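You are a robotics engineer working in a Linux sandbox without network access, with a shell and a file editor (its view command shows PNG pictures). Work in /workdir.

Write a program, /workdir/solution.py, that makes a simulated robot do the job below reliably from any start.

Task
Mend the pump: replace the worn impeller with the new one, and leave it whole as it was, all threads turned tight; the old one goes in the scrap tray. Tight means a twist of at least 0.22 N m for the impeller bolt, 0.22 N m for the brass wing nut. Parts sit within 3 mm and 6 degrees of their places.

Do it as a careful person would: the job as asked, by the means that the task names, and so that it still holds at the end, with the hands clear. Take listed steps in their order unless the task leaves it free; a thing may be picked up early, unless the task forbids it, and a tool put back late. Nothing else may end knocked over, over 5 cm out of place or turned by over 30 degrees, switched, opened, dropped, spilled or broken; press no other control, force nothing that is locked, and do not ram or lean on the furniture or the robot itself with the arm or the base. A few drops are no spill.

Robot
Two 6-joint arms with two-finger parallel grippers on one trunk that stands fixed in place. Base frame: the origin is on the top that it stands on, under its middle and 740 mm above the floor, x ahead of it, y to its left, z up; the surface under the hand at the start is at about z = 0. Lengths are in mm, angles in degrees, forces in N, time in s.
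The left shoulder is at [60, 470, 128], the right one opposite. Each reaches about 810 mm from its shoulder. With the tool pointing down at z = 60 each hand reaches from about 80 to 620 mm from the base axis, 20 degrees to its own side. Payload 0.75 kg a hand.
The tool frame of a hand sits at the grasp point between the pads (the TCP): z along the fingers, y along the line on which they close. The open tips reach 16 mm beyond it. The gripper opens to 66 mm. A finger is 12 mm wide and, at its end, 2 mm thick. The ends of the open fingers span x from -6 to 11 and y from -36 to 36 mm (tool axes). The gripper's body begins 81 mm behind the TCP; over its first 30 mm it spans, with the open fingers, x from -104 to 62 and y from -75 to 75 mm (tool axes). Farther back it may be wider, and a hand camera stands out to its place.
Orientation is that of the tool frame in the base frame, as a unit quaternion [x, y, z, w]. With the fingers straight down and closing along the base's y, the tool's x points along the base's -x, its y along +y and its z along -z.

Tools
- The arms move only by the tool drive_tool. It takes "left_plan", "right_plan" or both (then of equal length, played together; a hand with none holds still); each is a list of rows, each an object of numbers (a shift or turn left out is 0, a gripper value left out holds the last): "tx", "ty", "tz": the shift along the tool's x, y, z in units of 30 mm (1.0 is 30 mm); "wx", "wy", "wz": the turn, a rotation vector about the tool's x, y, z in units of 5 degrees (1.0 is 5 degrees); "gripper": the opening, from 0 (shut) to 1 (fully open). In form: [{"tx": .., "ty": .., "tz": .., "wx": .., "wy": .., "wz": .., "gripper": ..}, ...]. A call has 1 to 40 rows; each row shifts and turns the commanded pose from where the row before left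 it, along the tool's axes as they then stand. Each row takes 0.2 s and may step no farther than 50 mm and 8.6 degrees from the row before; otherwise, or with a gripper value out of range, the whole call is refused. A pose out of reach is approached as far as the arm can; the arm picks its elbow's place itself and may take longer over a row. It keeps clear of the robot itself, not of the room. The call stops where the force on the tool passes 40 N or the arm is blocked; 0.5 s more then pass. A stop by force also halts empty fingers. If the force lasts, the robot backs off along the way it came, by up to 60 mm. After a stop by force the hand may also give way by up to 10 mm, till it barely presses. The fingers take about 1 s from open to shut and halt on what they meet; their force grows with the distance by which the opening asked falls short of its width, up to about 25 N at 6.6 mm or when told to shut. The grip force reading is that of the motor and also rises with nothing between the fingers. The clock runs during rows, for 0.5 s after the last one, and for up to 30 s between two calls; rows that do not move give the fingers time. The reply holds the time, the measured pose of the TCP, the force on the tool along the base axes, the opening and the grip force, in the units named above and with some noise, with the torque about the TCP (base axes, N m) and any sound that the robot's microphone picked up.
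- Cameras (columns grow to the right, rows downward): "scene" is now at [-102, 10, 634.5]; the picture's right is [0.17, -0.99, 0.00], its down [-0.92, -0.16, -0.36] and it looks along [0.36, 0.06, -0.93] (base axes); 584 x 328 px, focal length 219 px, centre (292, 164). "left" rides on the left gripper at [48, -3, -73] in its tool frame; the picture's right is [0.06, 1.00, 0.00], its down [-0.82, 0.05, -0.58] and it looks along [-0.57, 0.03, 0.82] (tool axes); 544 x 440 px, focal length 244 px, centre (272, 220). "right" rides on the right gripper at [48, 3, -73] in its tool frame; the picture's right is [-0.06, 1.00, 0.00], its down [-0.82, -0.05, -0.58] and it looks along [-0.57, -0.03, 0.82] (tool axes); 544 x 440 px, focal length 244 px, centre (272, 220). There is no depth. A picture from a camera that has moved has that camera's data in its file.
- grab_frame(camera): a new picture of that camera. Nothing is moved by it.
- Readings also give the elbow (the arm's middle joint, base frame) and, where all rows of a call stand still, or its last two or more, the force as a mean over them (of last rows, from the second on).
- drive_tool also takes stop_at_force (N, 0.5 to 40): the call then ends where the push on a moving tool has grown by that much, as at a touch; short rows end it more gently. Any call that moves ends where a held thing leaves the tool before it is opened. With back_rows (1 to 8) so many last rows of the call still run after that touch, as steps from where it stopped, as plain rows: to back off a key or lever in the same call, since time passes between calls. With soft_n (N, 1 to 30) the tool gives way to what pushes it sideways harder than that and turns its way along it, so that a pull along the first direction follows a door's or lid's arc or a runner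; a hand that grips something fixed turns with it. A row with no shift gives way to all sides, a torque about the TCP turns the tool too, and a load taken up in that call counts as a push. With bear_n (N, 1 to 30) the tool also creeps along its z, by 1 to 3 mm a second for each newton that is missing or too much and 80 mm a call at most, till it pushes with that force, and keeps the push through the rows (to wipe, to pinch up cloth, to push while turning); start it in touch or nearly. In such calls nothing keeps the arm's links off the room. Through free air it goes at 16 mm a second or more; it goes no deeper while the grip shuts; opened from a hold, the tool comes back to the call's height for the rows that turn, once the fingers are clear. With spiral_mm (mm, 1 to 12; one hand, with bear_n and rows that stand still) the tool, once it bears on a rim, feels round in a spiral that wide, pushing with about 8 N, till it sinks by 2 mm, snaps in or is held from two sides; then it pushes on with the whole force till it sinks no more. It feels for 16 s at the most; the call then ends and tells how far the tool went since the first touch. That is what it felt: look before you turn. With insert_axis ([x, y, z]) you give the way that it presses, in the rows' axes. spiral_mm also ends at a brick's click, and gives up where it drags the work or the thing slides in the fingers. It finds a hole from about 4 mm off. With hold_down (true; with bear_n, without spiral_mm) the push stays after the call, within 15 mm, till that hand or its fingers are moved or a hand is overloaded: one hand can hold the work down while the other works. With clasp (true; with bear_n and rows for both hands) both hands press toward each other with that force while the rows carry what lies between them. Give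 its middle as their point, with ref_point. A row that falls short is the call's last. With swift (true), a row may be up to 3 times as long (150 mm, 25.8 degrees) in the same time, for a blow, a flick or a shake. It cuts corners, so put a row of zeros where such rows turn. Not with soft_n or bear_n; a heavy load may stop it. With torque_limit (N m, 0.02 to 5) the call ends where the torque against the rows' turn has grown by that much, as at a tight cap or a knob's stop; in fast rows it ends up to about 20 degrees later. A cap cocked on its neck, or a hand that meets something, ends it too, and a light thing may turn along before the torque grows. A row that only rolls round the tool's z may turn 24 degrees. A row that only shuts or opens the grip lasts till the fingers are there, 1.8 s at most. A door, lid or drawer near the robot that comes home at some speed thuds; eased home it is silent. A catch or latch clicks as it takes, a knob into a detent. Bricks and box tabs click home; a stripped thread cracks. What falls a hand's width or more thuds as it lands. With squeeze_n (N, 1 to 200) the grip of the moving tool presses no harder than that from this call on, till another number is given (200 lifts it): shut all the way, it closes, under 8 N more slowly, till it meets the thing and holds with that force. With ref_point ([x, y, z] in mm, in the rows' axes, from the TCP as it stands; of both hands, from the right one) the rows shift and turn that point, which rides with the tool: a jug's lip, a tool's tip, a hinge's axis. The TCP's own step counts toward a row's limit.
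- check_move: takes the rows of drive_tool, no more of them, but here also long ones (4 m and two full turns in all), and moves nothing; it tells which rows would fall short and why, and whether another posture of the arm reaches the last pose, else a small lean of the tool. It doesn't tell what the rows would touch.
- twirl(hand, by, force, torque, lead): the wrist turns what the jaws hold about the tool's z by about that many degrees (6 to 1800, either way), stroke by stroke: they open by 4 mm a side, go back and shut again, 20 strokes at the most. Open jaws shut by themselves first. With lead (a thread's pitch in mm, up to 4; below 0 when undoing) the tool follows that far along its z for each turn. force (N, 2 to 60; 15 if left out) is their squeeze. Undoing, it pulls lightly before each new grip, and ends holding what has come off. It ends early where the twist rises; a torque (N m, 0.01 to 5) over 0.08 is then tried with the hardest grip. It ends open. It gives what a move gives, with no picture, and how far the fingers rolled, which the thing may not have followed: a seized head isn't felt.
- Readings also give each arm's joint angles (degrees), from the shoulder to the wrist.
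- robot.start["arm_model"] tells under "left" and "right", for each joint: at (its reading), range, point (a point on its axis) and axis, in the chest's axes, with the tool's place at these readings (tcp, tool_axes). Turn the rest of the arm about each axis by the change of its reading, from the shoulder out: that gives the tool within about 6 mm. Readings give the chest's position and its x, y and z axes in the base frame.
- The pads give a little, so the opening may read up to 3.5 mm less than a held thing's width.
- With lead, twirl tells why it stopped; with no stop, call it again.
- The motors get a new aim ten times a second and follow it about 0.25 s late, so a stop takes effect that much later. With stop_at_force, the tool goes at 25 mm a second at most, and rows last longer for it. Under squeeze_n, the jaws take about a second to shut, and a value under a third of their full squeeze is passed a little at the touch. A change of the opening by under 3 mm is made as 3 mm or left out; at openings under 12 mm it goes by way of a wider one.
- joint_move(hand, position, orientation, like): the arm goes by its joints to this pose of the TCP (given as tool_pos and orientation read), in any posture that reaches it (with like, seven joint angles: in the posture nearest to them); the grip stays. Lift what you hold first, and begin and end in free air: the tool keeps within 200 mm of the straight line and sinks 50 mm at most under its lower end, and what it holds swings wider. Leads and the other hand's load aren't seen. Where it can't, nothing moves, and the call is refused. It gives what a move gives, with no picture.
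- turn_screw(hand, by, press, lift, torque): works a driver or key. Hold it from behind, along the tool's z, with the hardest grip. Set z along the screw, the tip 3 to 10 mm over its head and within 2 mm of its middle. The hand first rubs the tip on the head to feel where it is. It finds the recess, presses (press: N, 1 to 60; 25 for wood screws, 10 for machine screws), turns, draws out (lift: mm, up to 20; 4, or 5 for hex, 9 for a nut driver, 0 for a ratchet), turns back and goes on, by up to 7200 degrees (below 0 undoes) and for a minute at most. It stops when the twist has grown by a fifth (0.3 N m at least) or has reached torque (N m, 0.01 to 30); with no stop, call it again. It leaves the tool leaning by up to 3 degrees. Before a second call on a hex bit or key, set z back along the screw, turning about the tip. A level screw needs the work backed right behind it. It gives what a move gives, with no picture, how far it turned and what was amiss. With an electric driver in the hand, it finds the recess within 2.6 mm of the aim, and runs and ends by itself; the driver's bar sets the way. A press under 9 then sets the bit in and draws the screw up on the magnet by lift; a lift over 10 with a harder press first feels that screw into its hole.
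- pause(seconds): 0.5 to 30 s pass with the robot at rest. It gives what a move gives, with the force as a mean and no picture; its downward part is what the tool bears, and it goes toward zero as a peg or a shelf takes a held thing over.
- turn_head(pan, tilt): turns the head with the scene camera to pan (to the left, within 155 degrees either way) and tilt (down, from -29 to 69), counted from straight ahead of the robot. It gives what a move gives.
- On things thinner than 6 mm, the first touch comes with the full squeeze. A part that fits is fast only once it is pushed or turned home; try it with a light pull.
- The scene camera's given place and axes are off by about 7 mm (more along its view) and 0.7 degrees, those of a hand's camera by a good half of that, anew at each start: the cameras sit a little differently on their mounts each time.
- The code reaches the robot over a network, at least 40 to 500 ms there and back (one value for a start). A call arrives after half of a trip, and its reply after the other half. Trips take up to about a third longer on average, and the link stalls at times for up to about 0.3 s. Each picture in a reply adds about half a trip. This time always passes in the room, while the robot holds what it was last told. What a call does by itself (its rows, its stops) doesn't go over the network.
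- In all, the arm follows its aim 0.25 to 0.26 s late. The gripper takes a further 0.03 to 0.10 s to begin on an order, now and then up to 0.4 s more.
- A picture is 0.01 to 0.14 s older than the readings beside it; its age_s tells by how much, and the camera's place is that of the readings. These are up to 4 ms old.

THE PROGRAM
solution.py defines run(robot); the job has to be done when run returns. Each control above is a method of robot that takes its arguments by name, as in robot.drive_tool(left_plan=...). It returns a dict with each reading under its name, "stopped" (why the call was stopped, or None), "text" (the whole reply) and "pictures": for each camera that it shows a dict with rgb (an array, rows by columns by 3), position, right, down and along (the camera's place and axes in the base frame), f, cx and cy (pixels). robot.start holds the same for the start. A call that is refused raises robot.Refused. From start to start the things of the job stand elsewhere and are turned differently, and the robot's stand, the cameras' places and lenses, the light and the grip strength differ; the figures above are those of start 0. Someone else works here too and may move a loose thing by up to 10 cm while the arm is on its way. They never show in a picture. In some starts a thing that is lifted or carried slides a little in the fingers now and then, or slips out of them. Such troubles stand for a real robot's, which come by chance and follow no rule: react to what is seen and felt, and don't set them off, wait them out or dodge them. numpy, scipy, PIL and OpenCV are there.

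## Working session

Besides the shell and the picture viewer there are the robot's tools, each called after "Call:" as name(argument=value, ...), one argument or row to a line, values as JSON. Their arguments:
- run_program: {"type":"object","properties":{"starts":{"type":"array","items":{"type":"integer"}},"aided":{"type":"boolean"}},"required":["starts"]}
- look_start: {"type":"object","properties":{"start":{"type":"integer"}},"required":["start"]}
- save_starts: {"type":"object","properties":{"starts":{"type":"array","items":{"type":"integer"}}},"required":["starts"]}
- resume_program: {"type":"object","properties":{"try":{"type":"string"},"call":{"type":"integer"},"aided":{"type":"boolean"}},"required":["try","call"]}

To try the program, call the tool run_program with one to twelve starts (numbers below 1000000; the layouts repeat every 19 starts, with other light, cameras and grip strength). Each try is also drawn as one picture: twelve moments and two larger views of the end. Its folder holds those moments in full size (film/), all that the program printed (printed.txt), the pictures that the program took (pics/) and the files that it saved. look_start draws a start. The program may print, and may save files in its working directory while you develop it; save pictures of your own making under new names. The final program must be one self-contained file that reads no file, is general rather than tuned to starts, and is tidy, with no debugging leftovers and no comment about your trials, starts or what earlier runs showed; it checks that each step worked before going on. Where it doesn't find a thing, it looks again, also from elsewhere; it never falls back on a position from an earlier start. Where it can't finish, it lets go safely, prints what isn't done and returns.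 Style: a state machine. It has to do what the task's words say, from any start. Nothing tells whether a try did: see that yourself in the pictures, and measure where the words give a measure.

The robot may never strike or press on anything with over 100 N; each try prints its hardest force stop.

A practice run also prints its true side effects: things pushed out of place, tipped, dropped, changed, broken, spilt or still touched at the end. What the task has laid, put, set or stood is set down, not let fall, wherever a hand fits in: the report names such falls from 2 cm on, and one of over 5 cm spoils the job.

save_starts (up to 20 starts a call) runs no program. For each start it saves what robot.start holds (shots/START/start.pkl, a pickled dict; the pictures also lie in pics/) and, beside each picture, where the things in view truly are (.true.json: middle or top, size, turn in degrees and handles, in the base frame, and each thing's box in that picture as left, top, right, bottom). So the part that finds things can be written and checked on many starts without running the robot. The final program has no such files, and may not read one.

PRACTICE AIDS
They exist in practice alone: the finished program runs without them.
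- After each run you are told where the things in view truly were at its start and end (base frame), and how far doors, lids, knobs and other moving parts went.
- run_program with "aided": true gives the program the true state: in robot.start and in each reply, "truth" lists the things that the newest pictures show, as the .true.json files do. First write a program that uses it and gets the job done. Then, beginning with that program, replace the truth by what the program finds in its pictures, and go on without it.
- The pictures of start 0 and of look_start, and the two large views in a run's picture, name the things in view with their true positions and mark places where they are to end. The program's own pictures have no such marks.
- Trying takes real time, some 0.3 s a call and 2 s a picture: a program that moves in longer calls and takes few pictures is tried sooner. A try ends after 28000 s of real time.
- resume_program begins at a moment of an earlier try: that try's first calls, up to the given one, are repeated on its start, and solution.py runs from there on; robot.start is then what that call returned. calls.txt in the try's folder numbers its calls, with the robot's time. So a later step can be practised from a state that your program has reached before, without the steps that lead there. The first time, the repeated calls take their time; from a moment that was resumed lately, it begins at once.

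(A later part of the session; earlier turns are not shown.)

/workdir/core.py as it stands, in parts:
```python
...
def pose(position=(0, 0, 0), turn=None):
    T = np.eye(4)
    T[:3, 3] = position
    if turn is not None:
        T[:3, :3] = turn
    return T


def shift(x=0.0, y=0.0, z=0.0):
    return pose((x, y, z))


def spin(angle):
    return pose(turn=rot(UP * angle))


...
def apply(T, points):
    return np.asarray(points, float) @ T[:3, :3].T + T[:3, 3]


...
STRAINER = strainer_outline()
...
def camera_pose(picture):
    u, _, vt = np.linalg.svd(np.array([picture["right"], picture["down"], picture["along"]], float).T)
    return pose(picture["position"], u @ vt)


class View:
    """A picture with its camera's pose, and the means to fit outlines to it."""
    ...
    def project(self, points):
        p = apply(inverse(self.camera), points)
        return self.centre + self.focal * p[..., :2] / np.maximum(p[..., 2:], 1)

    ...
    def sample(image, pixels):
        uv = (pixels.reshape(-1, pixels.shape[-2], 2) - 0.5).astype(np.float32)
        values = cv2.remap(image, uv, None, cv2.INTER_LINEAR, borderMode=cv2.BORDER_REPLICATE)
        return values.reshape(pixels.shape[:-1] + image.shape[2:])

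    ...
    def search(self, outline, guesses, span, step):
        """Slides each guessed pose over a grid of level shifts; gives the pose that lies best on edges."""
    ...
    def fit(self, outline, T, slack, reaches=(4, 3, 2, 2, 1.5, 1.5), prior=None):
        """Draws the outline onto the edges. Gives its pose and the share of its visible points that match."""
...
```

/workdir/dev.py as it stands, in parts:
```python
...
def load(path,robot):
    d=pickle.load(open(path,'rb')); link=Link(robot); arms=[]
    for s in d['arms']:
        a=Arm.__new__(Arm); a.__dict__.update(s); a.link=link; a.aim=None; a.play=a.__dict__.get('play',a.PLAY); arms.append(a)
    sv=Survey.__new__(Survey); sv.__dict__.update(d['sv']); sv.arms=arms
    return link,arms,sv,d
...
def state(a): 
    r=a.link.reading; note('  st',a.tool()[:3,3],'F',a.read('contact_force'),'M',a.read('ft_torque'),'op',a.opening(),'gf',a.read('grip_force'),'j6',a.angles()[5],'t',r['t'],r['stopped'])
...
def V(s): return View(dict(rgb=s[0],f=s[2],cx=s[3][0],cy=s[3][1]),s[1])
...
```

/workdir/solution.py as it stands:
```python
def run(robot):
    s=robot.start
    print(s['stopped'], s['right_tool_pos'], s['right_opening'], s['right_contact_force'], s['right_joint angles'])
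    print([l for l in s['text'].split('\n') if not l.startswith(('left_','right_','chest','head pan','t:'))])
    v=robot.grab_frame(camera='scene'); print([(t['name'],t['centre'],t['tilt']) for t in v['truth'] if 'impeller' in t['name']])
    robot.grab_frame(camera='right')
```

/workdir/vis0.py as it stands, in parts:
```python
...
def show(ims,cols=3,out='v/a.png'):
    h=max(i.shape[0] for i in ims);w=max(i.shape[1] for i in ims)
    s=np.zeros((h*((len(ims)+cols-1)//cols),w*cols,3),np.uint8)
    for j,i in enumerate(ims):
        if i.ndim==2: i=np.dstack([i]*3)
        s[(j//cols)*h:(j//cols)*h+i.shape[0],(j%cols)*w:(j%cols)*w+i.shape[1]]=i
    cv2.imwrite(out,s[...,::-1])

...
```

Call:
resume_program(
  try="038_start14",
  call=606,
  aided=true,
)

```text
start 14: the program ran to its end; ended at 844 s after 2 calls; force stops 1, the hardest at 40 N; side effects: pump bolt is still touched; picture: runs/040_start14/film.png
truly, at the start (base frame, mm): new impeller middle [122.0, -127.0, 10.0], turned -100.0 degrees; pump strainer middle [190.0, 50.0, 134.0], turned -90.0 degrees; brass wing nut middle [190.0, 112.0, 154.0], turned -90.0 degrees; brass wing nut middle [190.0, -12.0, 154.0], turned -90.0 degrees; worn impeller middle [190.0, 50.0, 108.0], turned -90.0 degrees; scrap tray top [63.0, -282.0, 4.0], turned 75.0 degrees; yellow hex key middle [259.0, -186.0, 62.0], turned 0.0 degrees; leaflet middle [446.0, 203.0, 133.0], turned -88.0 degrees; scrap tray middle [63.0, -282.0, 15.0], turned -105.0 degrees
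truly, at the end (base frame, mm): new impeller middle [122.0, -127.0, 10.0], turned -100.0 degrees; pump strainer middle [185.0, 257.0, 26.0], turned -90.0 degrees; impeller bolt middle [193.0, 189.0, 213.0], turned 37.0 degrees; brass wing nut middle [58.0, 232.0, 12.0], turned -148.0 degrees; worn impeller middle [183.0, 10.0, 122.0], turned 124.0 degrees; scrap tray top [63.0, -282.0, 4.0], turned 75.0 degrees; scrap tray middle [63.0, -282.0, 15.0], turned -105.0 degrees; leaflet middle [446.0, 203.0, 133.0], turned -88.0 degrees
stopped in row 5 (right hand): the held thing left the tool; the commanded pose is now the measured one [135.1, -100.5, 186.5] 0.0 [-0.2, 0.8, 0.9] [77.9, -7.2, 0.0, 108.0, 1.3, 61.5, 1.6]
["right joints allow a turn about the tool's z of: [170.0, -170.0]", 'stops so far: 2, the hardest at 40 N', 'stopped in row 5 (right hand): the held thing left the tool; the commanded pose is now the measured one']
[('new impeller', [122.0, -127.0, 10.0], 0), ('impeller bolt', [193.0, 189.0, 213.0], 2), ('worn impeller', [183.0, 10.0, 122.0], 134)]
```

```bash
cd /workdir
cat mont.py; cat vis0.py | head -60; ls shots/0 shots/0/pics; python3 mont.py shots/{0,2,8,13,15,5}/pics/*scene.png -c 2 -s 1.2
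```

```text
import sys,glob
from PIL import Image, ImageDraw
def mont(files,out='v/a.png',cols=3,rot=True,scale=1.0,crop=None):
    ims=[]
    for f in files:
        im=Image.open(f).convert('RGB')
        if crop: im=im.crop(crop)
        if rot and 'scene' not in f and 'film' not in f: im=im.rotate(180)
        if scale!=1: im=im.resize((int(im.width*scale),int(im.height*scale)),Image.LANCZOS)
        ImageDraw.Draw(im).text((3,3),f.split('/')[-1],fill=(255,0,255))
        ims.append(im)
    w=max(i.width for i in ims);h=max(i.height for i in ims)
    cols=min(cols,len(ims))
    s=Image.new('RGB',(w*cols,h*((len(ims)+cols-1)//cols)))
    for j,i in enumerate(ims): s.paste(i,((j%cols)*w,(j//cols)*h))
    s.save(out)
if __name__=='__main__':
    import argparse
    a=argparse.ArgumentParser(); a.add_argument('files',nargs='+'); a.add_argument('-c',type=int,default=3); a.add_argument('-s',type=float,default=1); a.add_argument('-n',action='store_true'); a.add_argument('--crop',type=int,nargs=4); a.add_argument('-o',default='v/a.png')
    a=a.parse_args(); mont(a.files,a.o,a.c,not a.n,a.s,a.crop)
import numpy as np, cv2, pickle
from scipy.spatial.transform import Rotation as Rot
np.set_printoptions(precision=2, suppress=True, linewidth=200)
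def camof(pic):
    R=np.array([pic['right'],pic['down'],pic['along']],float).T
    u,s,vt=np.linalg.svd(R); return np.array(pic['position'],float),u@vt
def proj(P,C,R,pic):
    q=(np.asarray(P,float)-C)@R
    return np.stack([pic['cx']+pic['f']*q[...,0]/q[...,2],pic['cy']+pic['f']*q[...,1]/q[...,2]],-1)
def rect(pic,C,R,c,z,half=100,res=0.4):
    g=np.arange(-half,half,res)
    X,Y=np.meshgrid(-g,-g,indexing='ij')
    P=np.stack([c[0]+X,c[1]+Y,np.full_like(X,z)],-1)
    uv=proj(P,C,R,pic).astype(np.float32)
    return cv2.remap(pic['rgb'],uv[...,0],uv[...,1],cv2.INTER_CUBIC)
def show(ims,cols=3,out='v/a.png'):
    h=max(i.shape[0] for i in ims);w=max(i.shape[1] for i in ims)
    s=np.zeros((h*((len(ims)+cols-1)//cols),w*cols,3),np.uint8)
    for j,i in enumerate(ims):
        if i.ndim==2: i=np.dstack([i]*3)
        s[(j//cols)*h:(j//cols)*h+i.shape[0],(j%cols)*w:(j%cols)*w+i.shape[1]]=i
    cv2.imwrite(out,s[...,::-1])

def circle(r,z,n,c=(0,0),sign=0,a0=0,a1=360):
    a=np.radians(a0+(np.arange(n)+.5)*(a1-a0)/n)
    P=np.stack([c[0]+r*np.cos(a),c[1]+r*np.sin(a),np.full(n,float(z))],1)
    N=np.stack([np.cos(a),np.sin(a),np.zeros(n)],1)
    T=np.stack([-np.sin(a),np.cos(a),np.zeros(n)],1)
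    return np.hstack([P,T,N,np.full((n,1),sign)])
def holes(rr=(26.4,37.6,49)):
    H=[]
    for r,n in zip(rr,(12,18,22)):
        for i in range(n):
            if n==22 and i%11==0: continue
            a=2*np.pi*i/n+np.pi/2; H.append((r*np.cos(a),r*np.sin(a)))
    return np.array(H)
def strainer(rr=(26.4,37.6,49),rh=2.75,R=82):
    return np.vstack([circle(rh,0,8,c,1) for c in holes(rr)]+[circle(R,0,120,sign=1)])
def prep(pic,s=0.7):
    return cv2.GaussianBlur(np.log(pic['rgb'].astype(np.float32)+12),(0,0),s)
def samp(img,uv):
    sh=uv.shape[:-1]; uv=uv.reshape(-1,sh[-1],2).astype(np.float32)
    return cv2.remap(img,uv[...,0]-.5,uv[...,1]-.5,cv2.INTER_LINEAR,borderMode=cv2.BORDER_REPLICATE).reshape(*sh,-1)
def pn(M,p,Ro,C,R,pic):
    P=M[:,:3]@Ro.T+p
    uv=proj(P,C,R,pic); t=proj(P+.05*M[:,3:6]@Ro.T,C,R,pic)-uv; o=proj(P+.05*M[:,6:9]@Ro.T,C,R,pic)-uv
    n=np.stack([t[:,1],-t[:,0]],1); n/=np.linalg.norm(n,axis=1,keepdims=True)+1e-12
    n*=np.where((n*o).sum(1)<0,-1,1)[:,None]
    return P,uv,n
def edges(img,uv,n,sign,w,thr=0.03):
    s=np.arange(-w-1,w+1.01,.5)
    v=samp(img,uv[:,None]+n[:,None]*s[None,:,None])
    d=v[:,2:]-v[:,:-2]; s=s[1:-1]
    g=np.where(sign[:,None]!=0,sign[:,None]*d.mean(2),np.sqrt((d**2).mean(2)))
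    pk=(g[:,1:-1]>=g[:,2:])&(g[:,1:-1]>g[:,:-2])
    k=np.argmax(np.where(pk,g[:,1:-1]*np.exp(-.5*(s[1:-1]/w)**2),0),1)+1; i=np.arange(len(g))
    a,b,c=g[i,k-1],g[i,k],g[i,k+1]
    off=s[k]+.25*(a-c)/np.minimum(a-2*b+c,-1e-6)
    ok=pk[i,k-1]&(b>thr)&(uv[:,0]>3)&(uv[:,0]<img.shape[1]-3)&(uv[:,1]>3)&(uv[:,1]<img.shape[0]-3)
    return off,ok
shots/0:
pics
start.pkl

shots/0/pics:
000_left.json
000_left.png
000_left.true.json
000_right.json
000_right.png
000_right.true.json
000_scene.json
000_scene.png
000_scene.true.json
```

View /workdir/v/a.png

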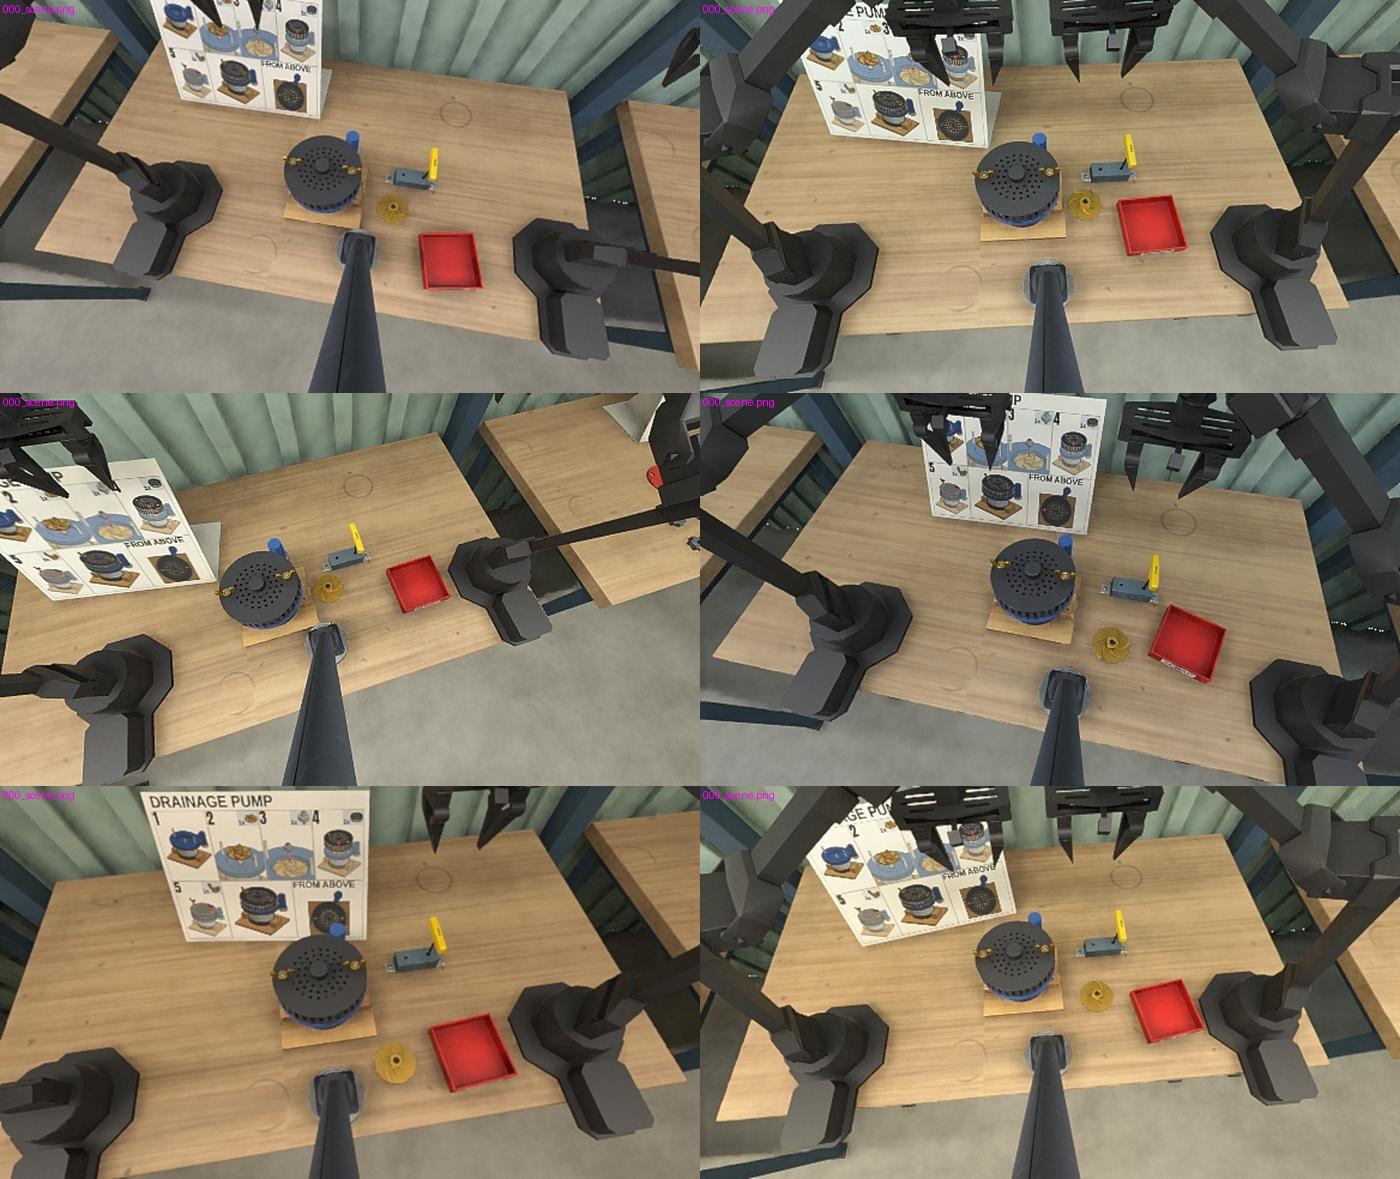

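```bash
cd /workdir; export OMP_NUM_THREADS=1; cat > t31.py <<'E'
import pickle,json,glob
from core import *
from vis0 import show
ims=[]
for s in range(19):
    st=pickle.load(open(f'shots/{s}/start.pkl','rb')); pic=st['pictures']['scene']; v=View(pic,camera_pose(pic))
    tr={t['name']:t for t in json.load(open(f'shots/{s}/pics/000_scene.true.json'))['things'] if 'centre' in t}
    L=v.log; f=np.dstack([L.mean(2),L[...,0]-L[...,1],L[...,1]-L[...,2]])
    g=np.stack(np.meshgrid(np.arange(0,400,10.),np.arange(-350,350,10.),[0.]),-1).reshape(-1,3)
    tab=np.median(v.sample(f,v.project(g)),0)
    def at(p,r=3):
        u=v.project(np.array(p,float)).astype(int); return np.median(f[u[1]-r:u[1]+r+1,u[0]-r:u[0]+r+1].reshape(-1,3),0)-tab
    k=np.array(tr['yellow hex key']['centre']); k[2]=115; u=v.project(k).astype(int); w=f[u[1]-8:u[1]+9,u[0]-8:u[0]+9].reshape(-1,3)-tab
    print(s,tab.round(2),'str',at(tr['pump strainer']['centre'],10).round(2),'imp',at(tr['new impeller']['centre'],7).round(2),'tray',at(tr['scrap tray']['centre'],7).round(2),'key',w[np.argsort(w[:,2])[-30]].round(2))
    if s in(0,2,8,15): ims+= [np.clip((f[...,2]-tab[2])*200+60,0,255).astype(np.uint8)]
show(ims,2)
E
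python3 t31.py; python3 -c "
import json;d=json.load(open('/workdir/shots/3/pics/000_scene.true.json'));print(d['things'][:3])"
```

```text
[{'name': 'new impeller', 'centre': [77.0, -139.0, 10.0], 'size': [80.0, 80.0, 20.0], 'yaw': -162.0, 'tilt': 0, 'foot_top_z': [0.0, 20.0], 'box': [315, 186, 343, 213]}, {'name': 'pump strainer', 'centre': [190.0, 50.0, 134.0], 'size': [164.0, 164.0, 52.0], 'yaw': -90.0, 'tilt': 0, 'foot_top_z': [108.0, 160.0], 'box': [220, 121, 287, 184]}, {'name': 'brass wing nut', 'centre': [190.0, 112.0, 154.0], 'size': [39.0, 16.0, 24.0], 'yaw': -90.0, 'tilt': 0, 'foot_top_z': [142.0, 166.0], 'box': [218, 145, 235, 154]}]Traceback (most recent call last):
  File "/workdir/t31.py", line 14, in <module>
    print(s,tab.round(2),'str',at(tr['pump strainer']['centre'],10).round(2),'imp',at(tr['new impeller']['centre'],7).round(2),'tray',at(tr['scrap tray']['centre'],7).round(2),'key',w[np.argsort(w[:,2])[-30]].round(2))
                                                                                                                                         ~~^^^^^^^^^^^^^^
KeyError: 'scrap tray'
```

View /workdir/v/a.png

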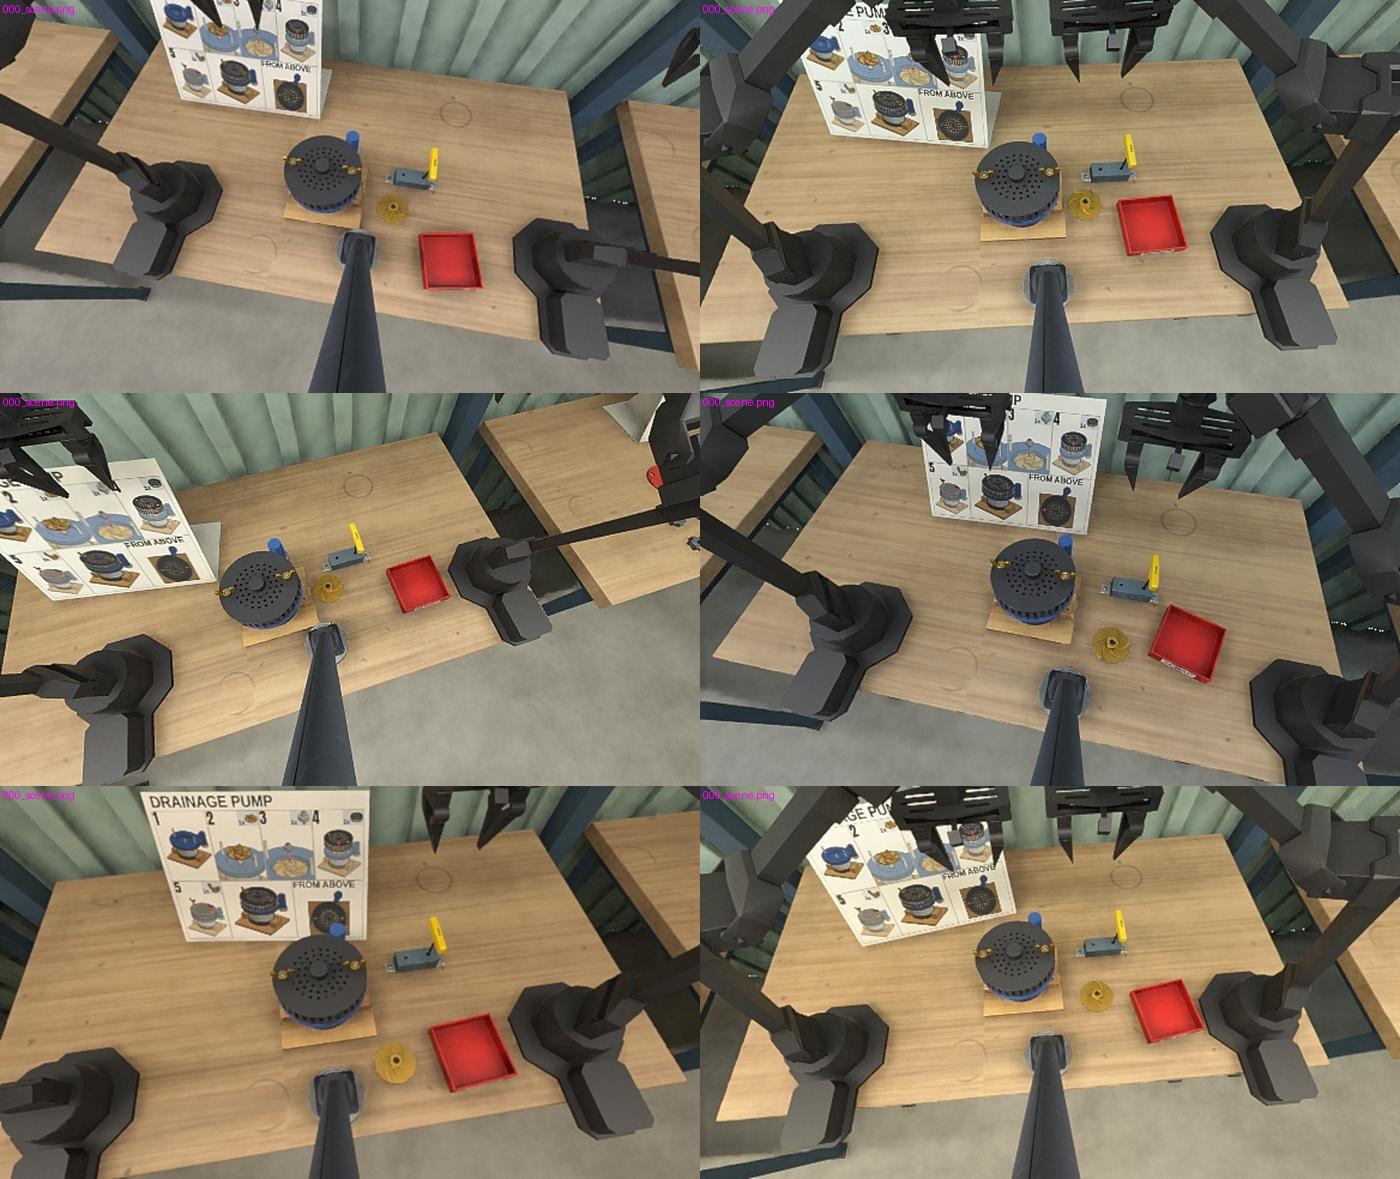

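```bash
cd /workdir; export OMP_NUM_THREADS=1; python3 -c "
import json;d=json.load(open('/workdir/shots/0/pics/000_scene.true.json'));print([t for t in d['things'] if 'tray' in t['name']])"; sed -i "s/ if 'centre' in t}/}; tr['scrap tray'].setdefault('centre',tr['scrap tray'].get('top'))/" t31.py; python3 t31.py
```

```text
[{'name': 'scrap tray', 'top': [17.0, -212.0, 4.0], 'size': [116.0, 116.0], 'yaw': 100.0}]
0 [4.98 0.16 0.24] str [-0.7  -0.16 -0.27] imp [-0.37  0.08  0.5 ] tray [-0.4   0.95 -0.2 ] key [-0.02 -0.01  1.22]
1 [4.74 0.23 0.33] str [-0.61 -0.17 -0.28] imp [-0.36  0.06  0.49] tray [-0.4   0.99 -0.19] key [-0.14 -0.    1.59]
2 [5.01 0.13 0.25] str [-0.66 -0.17 -0.26] imp [-0.37  0.07  0.56] tray [-0.41  1.04 -0.16] key [-0.15 -0.01  1.08]
3 [5.09 0.16 0.27] str [-0.69 -0.16 -0.27] imp [-0.2   0.05  0.48] tray [-0.52  1.07 -0.16] key [-0.03 -0.04  0.95]
4 [4.79 0.21 0.3 ] str [-0.66 -0.17 -0.27] imp [-0.01  0.05  0.49] tray [-0.51  1.11 -0.15] key [-0.36  0.02  1.64]
5 [5.06 0.18 0.32] str [-0.66 -0.16 -0.26] imp [-0.27  0.07  0.52] tray [-0.41  1.02 -0.16] key [-0.02 -0.04  0.96]
6 [4.9  0.14 0.22] str [-0.69 -0.17 -0.27] imp [-0.23  0.07  0.47] tray [-0.47  1.09 -0.16] key [-0.16  0.01  1.17]
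7 [4.98 0.21 0.33] str [-0.67 -0.17 -0.27] imp [-0.31  0.08  0.54] tray [-0.33  0.99 -0.19] key [-0.3   0.02  1.43]
8 [5.   0.15 0.28] str [-0.65 -0.16 -0.27] imp [-0.36  0.08  0.53] tray [-0.45  1.04 -0.18] key [ 0.09 -0.05  0.91]
9 [4.92 0.08 0.23] str [-0.7  -0.17 -0.26] imp [-0.3   0.08  0.52] tray [-0.53  1.12 -0.16] key [-0.06 -0.    1.33]
10 [4.96 0.16 0.28] str [-0.65 -0.17 -0.28] imp [-0.27  0.07  0.48] tray [-0.48  1.09 -0.16] key [-0.17 -0.    1.54]
11 [5.   0.16 0.29] str [-0.65 -0.16 -0.26] imp [-0.19  0.06  0.51] tray [-0.34  0.95 -0.18] key [-0.06 -0.04  0.83]
12 [4.96 0.16 0.32] str [-0.69 -0.16 -0.27] imp [-0.17  0.06  0.5 ] tray [-0.43  1.07 -0.17] key [-0.09 -0.02  1.39]
13 [4.88 0.13 0.22] str [-0.69 -0.17 -0.27] imp [-0.3   0.08  0.51] tray [-0.45  1.09 -0.17] key [-0.11  0.02  1.35]
14 [5.02 0.19 0.32] str [-0.68 -0.16 -0.27] imp [-0.24  0.06  0.51] tray [-0.34  0.97 -0.18] key [-0.06 -0.03  0.97]
15 [4.9  0.2  0.32] str [-0.68 -0.17 -0.28] imp [-0.13  0.05  0.47] tray [-0.32  0.96 -0.2 ] key [-0.28  0.01  1.51]
16 [4.84 0.17 0.19] str [-0.69 -0.18 -0.26] imp [-0.08  0.05  0.46] tray [-0.39  1.03 -0.18] key [-0.1   0.01  1.25]
17 [4.93 0.24 0.32] str [-0.68 -0.17 -0.28] imp [-0.25  0.08  0.49] tray [-0.47  1.11 -0.16] key [-0.17 -0.01  1.5 ]
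18 [5.04 0.21 0.34] str [-0.66 -0.16 -0.27] imp [-0.1   0.05  0.47] tray [-0.4   1.01 -0.17] key [-0.03 -0.05  0.92]
```

```bash
cd /workdir; for r in 008 009 010 011 012; do echo $r $(ls runs/${r}_start14/pics | grep png | tr '\n' ' '); done; cat runs/012_start14/solution.py; cat runs/010_start14/solution.py
```

```text
008 000_left.png 000_right.png 000_scene.png 006_left.png 007_right.png 013_right.png 015_right.png 019_left.png 022_left.png 029_left.png 035_left.png 045_left.png 048_left.png 051_left.png 054_left.png
009 049_left.png 063_left.png 075_left.png 089_left.png 102_left.png 115_left.png 126_left.png 139_left.png 151_left.png 163_left.png 175_left.png 188_left.png 191_left.png
010 117_left.png 127_left.png 137_left.png 140_left.png 142_left.png
011 143_left.png
012 144_left.png 152_left.png 163_right.png 255_right.png 266_right.png 270_left.png 281_left.png 287_left.png 294_left.png 298_left.png 300_left.png 304_left.png 308_left.png 313_left.png 318_right.png 321_right.png
import sys; sys.path.insert(0,'/workdir')
from dev import *
def run(robot):
    link,(L,R),sv,d=load('/workdir/runs/010_start14/state.pkl',robot); a=L
    y=60
    a.move(hand_down([190,200,200],y),hand_down([60,230,100],y),hand_down([60,230,30],y)); a.settle(hand_down([60,230,24],y),1); touch(a)
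    a.grip(40); a.move(shift(z=30)@a.tool()); a.grip(66); names(robot,'left','brass wing nut')
    a.move(hand_down([150,250,250],-45))
    a=R; n=apply(sv.pump,[-62,0,0])
    a.settle(hand_down(n+[0,0,50],-90+180),1); P=see(a,sv.pump,span=6,zs=(0,),yaws=(0,))
    G=P@hand_down([-62,0,18.5],0); a.grip(52); a.settle(G,0.6); state(a); a.roll(-180); state(a)
    for k in range(14):
        if k: a.grip(52); a.roll(-180)
        if k and k%2==0: a.settle(shift(z=k*.625)@G@spin(180),1.0,tries=3)
        a.grip(0); a.roll(180)
    note(a.move(shift(z=15)@a.tool(),pace=3,stop_at_force=12)); state(a); names(robot,'right','brass wing nut')
    y=90
    a.move(shift(z=20)@a.tool(),hand_down([350,-280,200],y),hand_down([350,-280,30],y)); a.settle(hand_down([350,-280,24],y),1); touch(a)
    a.grip(40); a.move(shift(z=30)@a.tool()); a.grip(66); names(robot,'right','brass wing nut')
    a.move(hand_down([330,-280,250],y))
    a=L; c=sv.pump[:3,3]
    a.settle(hand_down(c+[0,0,60],-90),1); P=see(a,sv.pump,span=6,zs=(0,),yaws=(0,))
    G=P@hand_down([0,0,19],180); a.settle(G,0.6); a.grip(0); state(a); a.view()
    for k in range(5):
        note(a.move(shift(z=10)@a.tool(),pace=4)); state(a)
    names(robot,'left','pump strainer')
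    a.move(shift(z=20)@a.tool(),hand_down([185,260,225],-90),hand_down([185,260,70],-90)); a.settle(hand_down([185,260,58],-90),1); touch(a)
    a.grip(66); a.move(shift(z=40)@a.tool()); names(robot,'left','pump strainer')
    a.move(hand_down([185,260,230],-90))
    for dd,z,y in ((60,90,-90),(0,50,-90),(0,40,0),(0,40,90),(0,10,90)):
        a.settle(hand_down(c+[0,dd,z],y),1,tries=3); shot(a)
    a.move(hand_down(c+[0,0,60],90)); a.move(hand_down([230,100,250],0))
    for y in (0,-90):
        a.move(hand_down([230,100,250],y)); R.move(pose([230,-90,330],rot([0,0,90])@rot([0,-50,0])@DOWN)); shot(R)
    R.move(hand_down([300,-280,300],45))
    dump('state.pkl',link,[L,R],sv,shots=SH)
SH=[]
def shot(a):
    v=a.link.robot.grab_frame(camera=a.side); SH.append((v['pictures'][a.side],a.tool()@a.mount,a.tool(),v.get('truth')))
import sys; sys.path.insert(0,'/workdir')
from dev import *
def run(robot):
    link,(L,R),sv,d=load('/workdir/runs/008_start14/state.pkl',robot); a=L; G=d['G']
    for k in range(24):
        a.grip(0); a.roll(180)
        if k>=11:
            v=robot.grab_frame(camera='left'); t=truth(v,'brass wing nut')[0]; note(k,t['centre'],t['yaw'],t['tilt']); state(a); extra(link.reading)
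            T=a.tool(); s=a.move(shift(z=2.5)@T,rest=2); note('pull',gap(T,a.tool()),s); state(a)
            if gap(T,a.tool())[2]>1.3 and a.read('contact_force')[2]>-12: break
        a.grip(52); a.roll(-180); 
        if k%2 or k>10: a.settle(shift(z=(k+1)*.625)@G,1.0,tries=3)
    dump('state.pkl',link,[L,R],sv,G=G)
    note(a.move(shift(z=15)@a.tool(),pace=3,stop_at_force=12)); state(a); v=robot.grab_frame(camera='left'); note(truth(v,'brass wing nut')[0])
    a.move(shift(z=15)@a.tool()); a.view()
```

```bash
cd /workdir; python3 mont.py runs/008_start14/pics/{029,035,045,048}_left.png runs/010_start14/pics/{140,142}_left.png runs/012_start14/pics/{152_left,163_right,266_right}.png -c 3 -s 1.6 --crop 140 110 420 340
```

```text
(no output)
```

View /workdir/v/a.png

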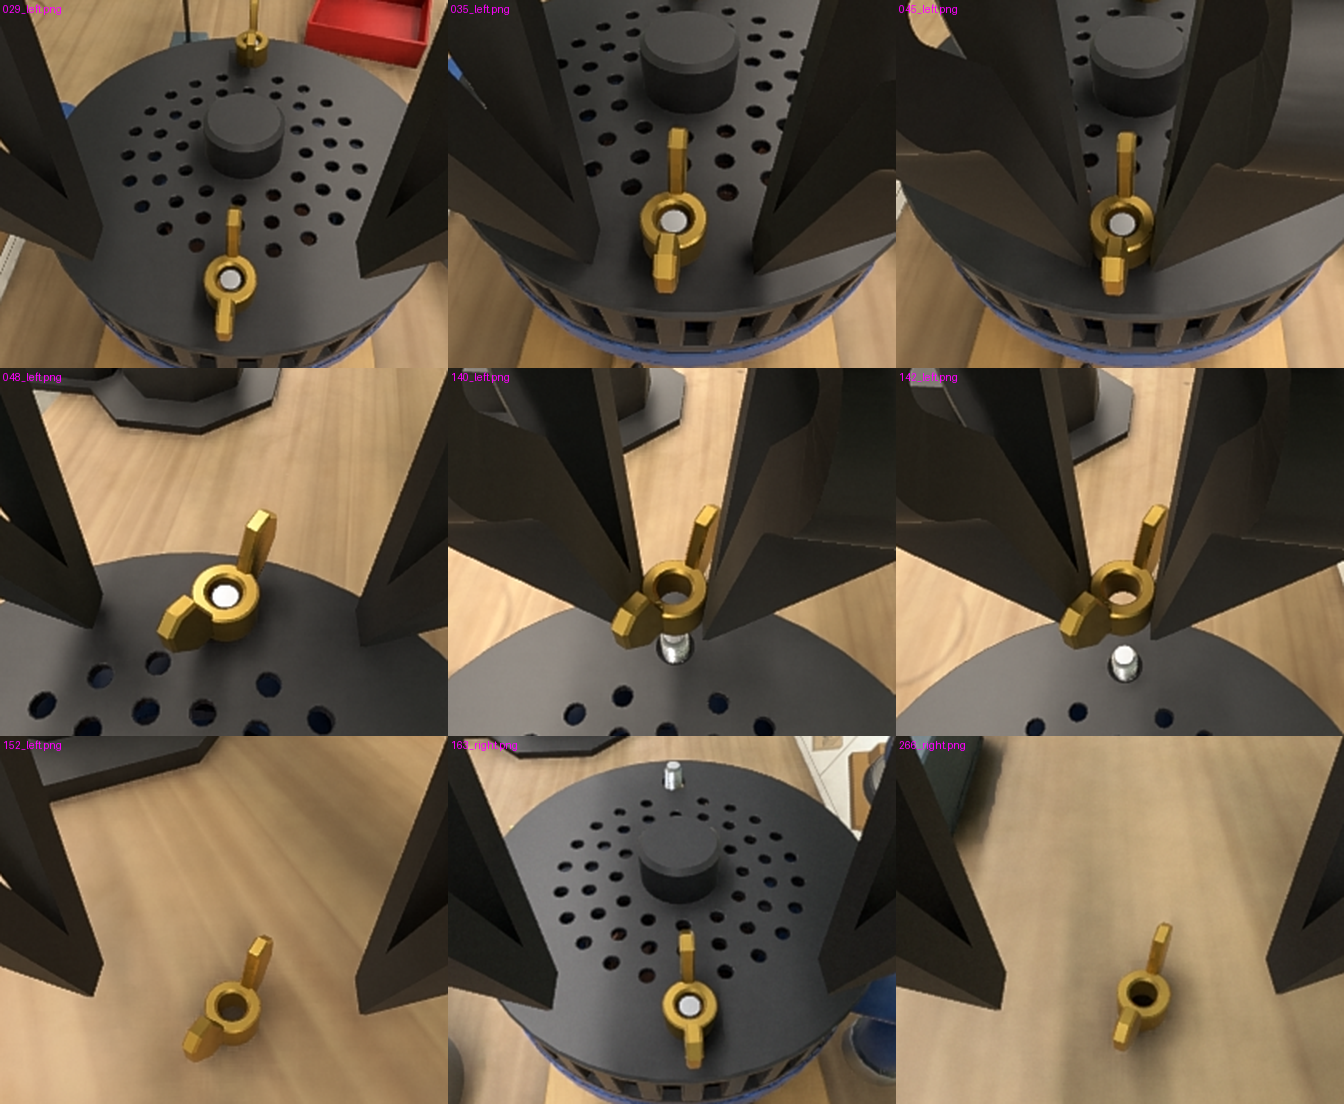

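```bash
cd /workdir; export OMP_NUM_THREADS=1; cat t24.py | head -40; cat runs/008_start14/pics/029_left.json; cat runs/031_start14/solution.py; cat runs/015_start14/solution.py
```

```text
from dev import *
import vis0
def V(s): return View(dict(rgb=s[0],f=s[2],cx=s[3][0],cy=s[3][1]),s[1])
def rounded_box(size,r,centre):
    k=np.arange(400)+.5; z=1-k/200; a=k*2.39996; d=np.stack([np.sqrt(1-z*z)*np.cos(a),np.sqrt(1-z*z)*np.sin(a),z],1)
    d=np.vstack([d*[x,y,w] for x in (1,-1) for y in (1,-1) for w in (1,-1)])
    return np.sign(d)*(np.array(size)/2-r)+r*d+centre
def silhouette(v,solid,T,count,polarity=0):
    uv=v.project(apply(T,solid)); h=cv2.convexHull(uv.astype(np.float32),returnPoints=False)[:,0]; h=np.r_[h,h[0]]
    s=np.r_[0,np.cumsum(np.linalg.norm(np.diff(uv[h],axis=0),axis=1))]
    def at(t): return np.stack([np.interp(t%s[-1],s,solid[h,k]) for k in range(3)],1)
    t=np.arange(count)*s[-1]/count; p=at(t); tan=at(t+1)-at(t-1); tan/=np.linalg.norm(tan,axis=1,keepdims=True)
    out=p-solid.mean(0); out/=np.linalg.norm(out,axis=1,keepdims=True)
    return np.hstack([p,tan,out,np.full((count,1),polarity)])
SHAFT=np.vstack([segment((0,s*2.89,45),(0,s*2.89,2),20,(0,s,0),1) for s in (1,-1)]+[segment((-2.5,-1.2,0),(-2.5,1.2,0),8,(0,0,-1),1)])
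if __name__=='__main__':
  S=pickle.load(open('runs/014_start14/state.pkl','rb'))['shots']
  S2=pickle.load(open('runs/015_start14/state.pkl','rb'))['shots']
  for H,r in ((20,4),(20,4.5),(20,5),(19,4.5),(21,4.5)):
    B=rounded_box((78,15,H),r,(0,0,0)); ims=[]; sh=[]
    for s in S[:6]+S[7:]+S2[:3]:
        v=V(s); T=pose([259,-186,110]); T=v.search(silhouette(v,B,T,150),[shift(z=z)@T for z in (-4,0,4)],8,.7)
        for k in range(2): T,share=v.fit(silhouette(v,B,T,150),T,[5,5,5,2,2,3])
        sh.append(share)
        if (H,r)==(20,4.5): print(share,T[:3,3],rotvec(T[:3,:3])); draw(v,'v/b.png'); ims.append(cv2.imread('v/b.png')[:600,300:800,::-1])
    print(H,r,np.mean(sh))
    if ims: vis0.show(ims[:8],4)
  B=rounded_box((78,15,20),4.5,(0,0,106))
  for s in S2[3:6]+S2[7:8]:
    v=V(s); K=s[4]@inverse(hand_down([0,0,107],0)@pose(turn=rot([0,-30,0]))); T=K
    T=v.search(silhouette(v,B,T,150),[T],4,.5)
    for k in range(2): T,share=v.fit(silhouette(v,B,T,150),T,[5,5,3,3,3,3])
    print(share,gap(K,T))
    if s is S2[4]:
        T=K@shift(5.5,2.8,0)@pose(turn=rot([1.5,-2.9,0]))
        for k in range(2): T,share=v.fit(np.vstack([SHAFT,silhouette(v,B,T,150)]),T,[5,5,3,3,3,3])
        print('  with shaft',share,gap(K,T)); draw(v,'v/b.png')
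{"position": [188.5, 157.1, 264.4], "right": [0.9993, 0.0364, 0.0118], "down": [0.0229, -0.8162, 0.5773], "along": [0.0306, -0.5765, -0.8165], "f": 243.6, "cx": 272.0, "cy": 220.0, "age_s": 0.049}import sys; sys.path.insert(0,'/workdir')
from dev import *
def run(robot):
    link,(L,R),sv,d=load('/workdir/runs/016_start14/state.pkl',robot); a=R; rel=d['rel']; c=d['c']+[0,0,1]
    def at(p,yaw): return pose(p)@spin(yaw)@inverse(rel)
    az=bearing(c-a.shoulder); A=spin(az)[:3,:3]
    def err(): return A.T@((a.tool()@rel)[:3,3]-c)
    L.move(lean(c+[-39,39,52],-45,40),rest=2); shots=[]
    def shot(): shots.append((snap(R.view(),R),snap(L.view(),L)))
    for trial in range(3):
        a.move(at(c+A@[0,-3,25],88)); E=[np.r_[err(),0,0]]; stall=0; seen=False
        for k in range(40):
            e=E[-1]
            if e[2]<6 and not seen: shot(); seen=True
            push(a,A@np.r_[np.clip(-.6*e[0],-.5,.5),np.clip(-.6*e[1],-1,1),-1.0]); E.append(np.r_[err(),(A.T@a.read('contact_force'))[[0,2]]])
            stall=stall+1 if E[-1][2]<1 and E[-2][2]-E[-1][2]<.25 else 0
            if stall>=4: break
        E=np.array(E); note('\n',np.round(E[-14:].T,1)); shot(); note(things(robot,'left','yellow hex key'))
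        if E[-1][2]<-2.5: break
    dump('state.pkl',link,[L,R],sv,shots=shots,rel=rel,c=c)
import sys; sys.path.insert(0,'/workdir')
from dev import *
def lean(p,yaw,th): return hand_down(p,yaw)@pose(turn=rot([0,-th,0]))
def run(robot):
    link,(L,R),sv,d=load('/workdir/runs/012_start14/state.pkl',robot); a=R
    shots=[]
    def shot(a):
        v=a.view(); shots.append((v.rgb,v.camera,v.focal,v.centre,a.tool())); 
    k=np.array([259,-186,111.0])
    a.move(lean(k+(0,0,90),0,30),rest=2); shot(a)
    a.move(lean(k+(0,0,45),0,30),rest=2); shot(a)
    a.settle(lean(k,0,30),.7); shot(a); state(a)
    a.grip(0); state(a); shot(a)
    for z in (20,40,60,150):
        a.move(lean(k+(0,0,z),0,30),pace=8,rest=2); state(a)
    shot(a); names(robot,'right','yellow hex key')
    c=sv.pump[:3,3]; az=bearing(c-a.shoulder)
    L.move(lean(c+(0,130,110),-90,0)); L.move(lean(c+(0,70,40),-90,30),rest=2)
    a.move(lean(k+(0,0,190),az,30)); a.move(lean([c[0],c[1],300],az,30),rest=2); shot(a); shot(L)
    a.settle(lean([c[0],c[1],250],az,30),.7); shot(a); shot(L)
    names(robot,'right','yellow hex key')
    dump('state.pkl',link,[L,R],sv,shots=shots)
```

```bash
cd /workdir; export OMP_NUM_THREADS=1; cat > t32.py <<'E'
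import json
from core import *
from vis0 import show
np.set_printoptions(precision=2,suppress=True,linewidth=200)
def loadv(f):
    p=json.load(open(f+'.json')); p['rgb']=cv2.imread(f+'.png')[...,::-1].copy(); return View(p,camera_pose(p))
def cyl(r,z0,z1,n=24,c=0):
    a=np.arange(n)*2*np.pi/n
    return np.vstack([np.c_[rr*np.cos(a),rr*np.sin(a),np.full(n,z)] for rr,z in ((r-c,z0),(r,z0+c),(r,z1-c),(r-c,z1))])
def nut(p):
    prof=p[1:].reshape(-1,2)
    return [cyl(8,0,12,c=.8)]+[np.array([(s*x,y,z) for x,z in prof for y in (-p[0],p[0])]) for s in (1,-1)]
def paint(v,pieces,T,lo,size,k=4):
    im=np.zeros((size[1]*k,size[0]*k),np.uint8)
    for P in pieces:
        uv=((v.project(apply(T,P))-lo)*k-.5)*16
        cv2.fillConvexPoly(im,cv2.convexHull(uv.round().astype(np.int32)),255,cv2.LINE_8,4)
    return cv2.resize(im,tuple(size),interpolation=cv2.INTER_AREA).astype(np.float32)/255
if __name__=='__main__':
  D=[]
  for f,y,yaw in (('008_start14/pics/013_right',-1,0),('008_start14/pics/015_right',-1,0),('008_start14/pics/019_left',1,0),('008_start14/pics/022_left',1,0),('008_start14/pics/029_left',1,0),('008_start14/pics/035_left',1,0),('012_start14/pics/163_right',-1,0)):
    v=loadv('runs/'+f); T0=pose([190,50,142])@spin(90)
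    T=v.search(STRAINER[::2],[shift(z=z)@T0@spin(a) for z in (-12,-6,0,6,12) for a in (-6,-3,0,3,6)],24,1.5); T,s=v.fit(STRAINER,T,[30,30,30,5,5,5]); T,s=v.fit(STRAINER,T,[30,30,30,5,5,5])
    N=T@shift(62*y); uv=v.project(apply(N,np.vstack(nut(np.array([2,6,2,6,12,13,24,17,24,19.5,20,19.5,14]))))); lo=(uv.min(0)-8).astype(int); size=(uv.max(0)+8).astype(int)-lo
    w=np.s_[lo[1]:lo[1]+size[1],lo[0]:lo[0]+size[0]]; yel=(v.log[...,1]-v.log[...,2])[w]
    print(f,s,np.percentile(yel,[10,50,90,97]))
    D.append((v,N,lo,size,np.clip((yel-.25)/.4,0,1),w))
  p0=np.array([2,6,2,6,12,13,24,17,24,19.5,20,19.5,14.])
  def res(p): return np.concatenate([cv2.GaussianBlur(paint(v,nut(p),N,lo,size)-m,(0,0),1).ravel() for v,N,lo,size,m,w in D]+[(p-p0)*.1])
  p=p0.copy()
  for it in range(8):
    r=res(p); J=np.array([(res(p+.3*e)-res(p-.3*e))/.6 for e in np.eye(len(p))]).T; p=p-np.linalg.lstsq(J,r,rcond=None)[0]
  print(p,(res(p)**2).sum(),(res(p0)**2).sum())
  ims=[]
  for v,N,lo,size,m,w in D:
    a=np.dstack([m,paint(v,nut(p),N,lo,size),m*0])*255
    ims.append(cv2.resize(np.vstack([v.rgb[w],a.astype(np.uint8)]),None,fx=2.5,fy=2.5))
  show(ims,7)
E
python3 t32.py
```

```text
008_start14/pics/013_right 0.6403846153846153 [-0.01  0.01  0.63  0.76]
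008_start14/pics/015_right 0.6596153846153846 [-0.01  0.02  0.71  0.8 ]
008_start14/pics/019_left 0.7115384615384616 [0.04 0.05 0.67 0.84]
008_start14/pics/022_left 0.6673076923076923 [0.04 0.07 0.76 0.89]
008_start14/pics/029_left 0.7461538461538462 [0.04 0.05 0.74 0.87]
008_start14/pics/035_left 0.5673076923076923 [0.04 0.05 0.77 0.91]
012_start14/pics/163_right 0.7423076923076923 [-0.01  0.01  0.69  0.82]
[ 2.   -5.39 -9.53  9.5  17.83 13.12 23.68 18.04 22.37 18.03 22.27 20.95 16.69] 1249.6429619095952 1287.5549458507899
```

View /workdir/v/a.png

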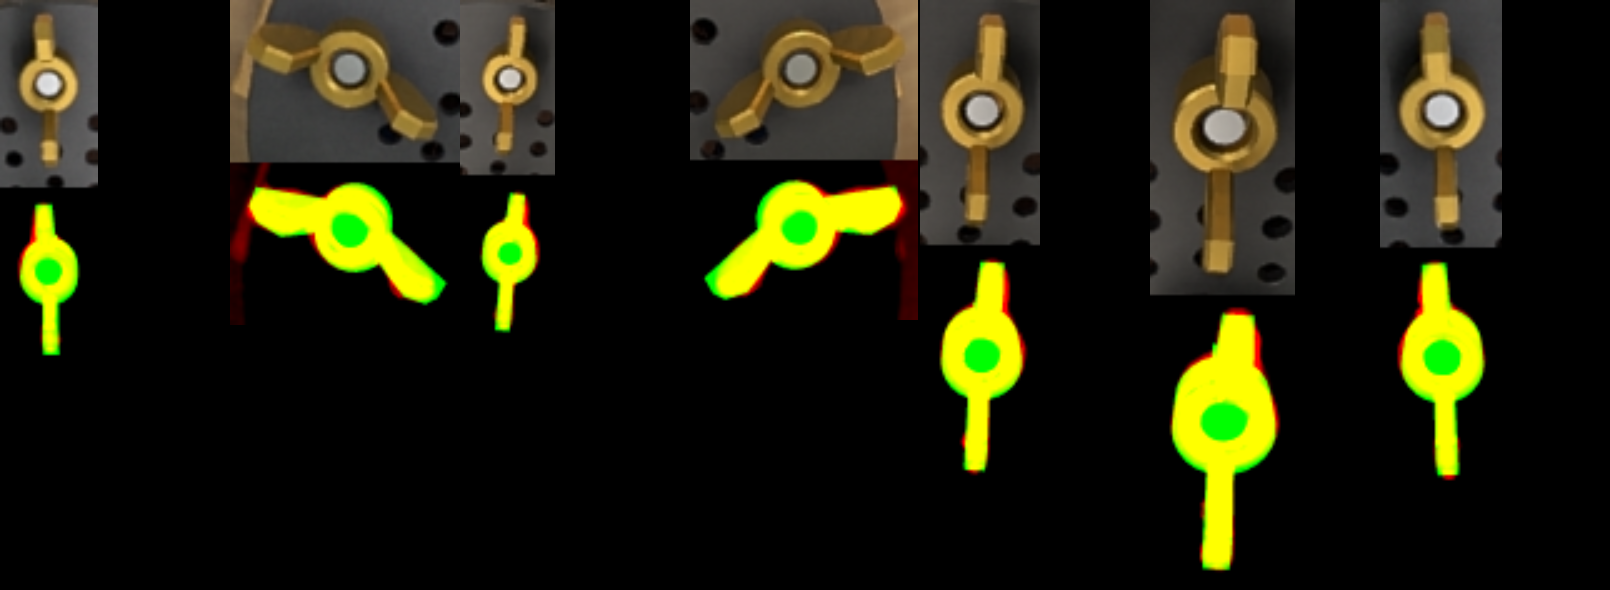

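```bash
cd /workdir; export OMP_NUM_THREADS=1; cat > t33.py <<'E'
from dev import *
from vis0 import show
d=pickle.load(open('runs/031_start14/state.pkl','rb')); ims=[]
for pair in d['shots']:
    for s in pair:
        v=V(s); u=v.project(d['c']).astype(int); 
        ims.append(cv2.resize(v.rgb[u[1]-40:u[1]+60,u[0]-40:u[0]+40][::-1,::-1],None,fx=4,fy=4,interpolation=cv2.INTER_CUBIC))
print(d['c'],d['rel'])
ims+= [cv2.resize(V(s).rgb[::-1,::-1],None,fx=.59,fy=.59) for s in d['shots'][0]]
import json
for f in sorted(__import__('glob').glob('runs/035_start14/pics/*left.png'))[-2:]:
    ims.append(cv2.resize(cv2.imread(f)[::-1,::-1,::-1][170:270,232:312],None,fx=4,fy=4,interpolation=cv2.INTER_CUBIC))
show(ims,4)
E
python3 t33.py
```

```text
[191.7   50.64 130.65] [[-0.89 -0.01 -0.45 49.22]
 [ 0.    1.   -0.03  2.84]
 [ 0.46 -0.02 -0.89 96.3 ]
 [ 0.    0.    0.    1.  ]]
```

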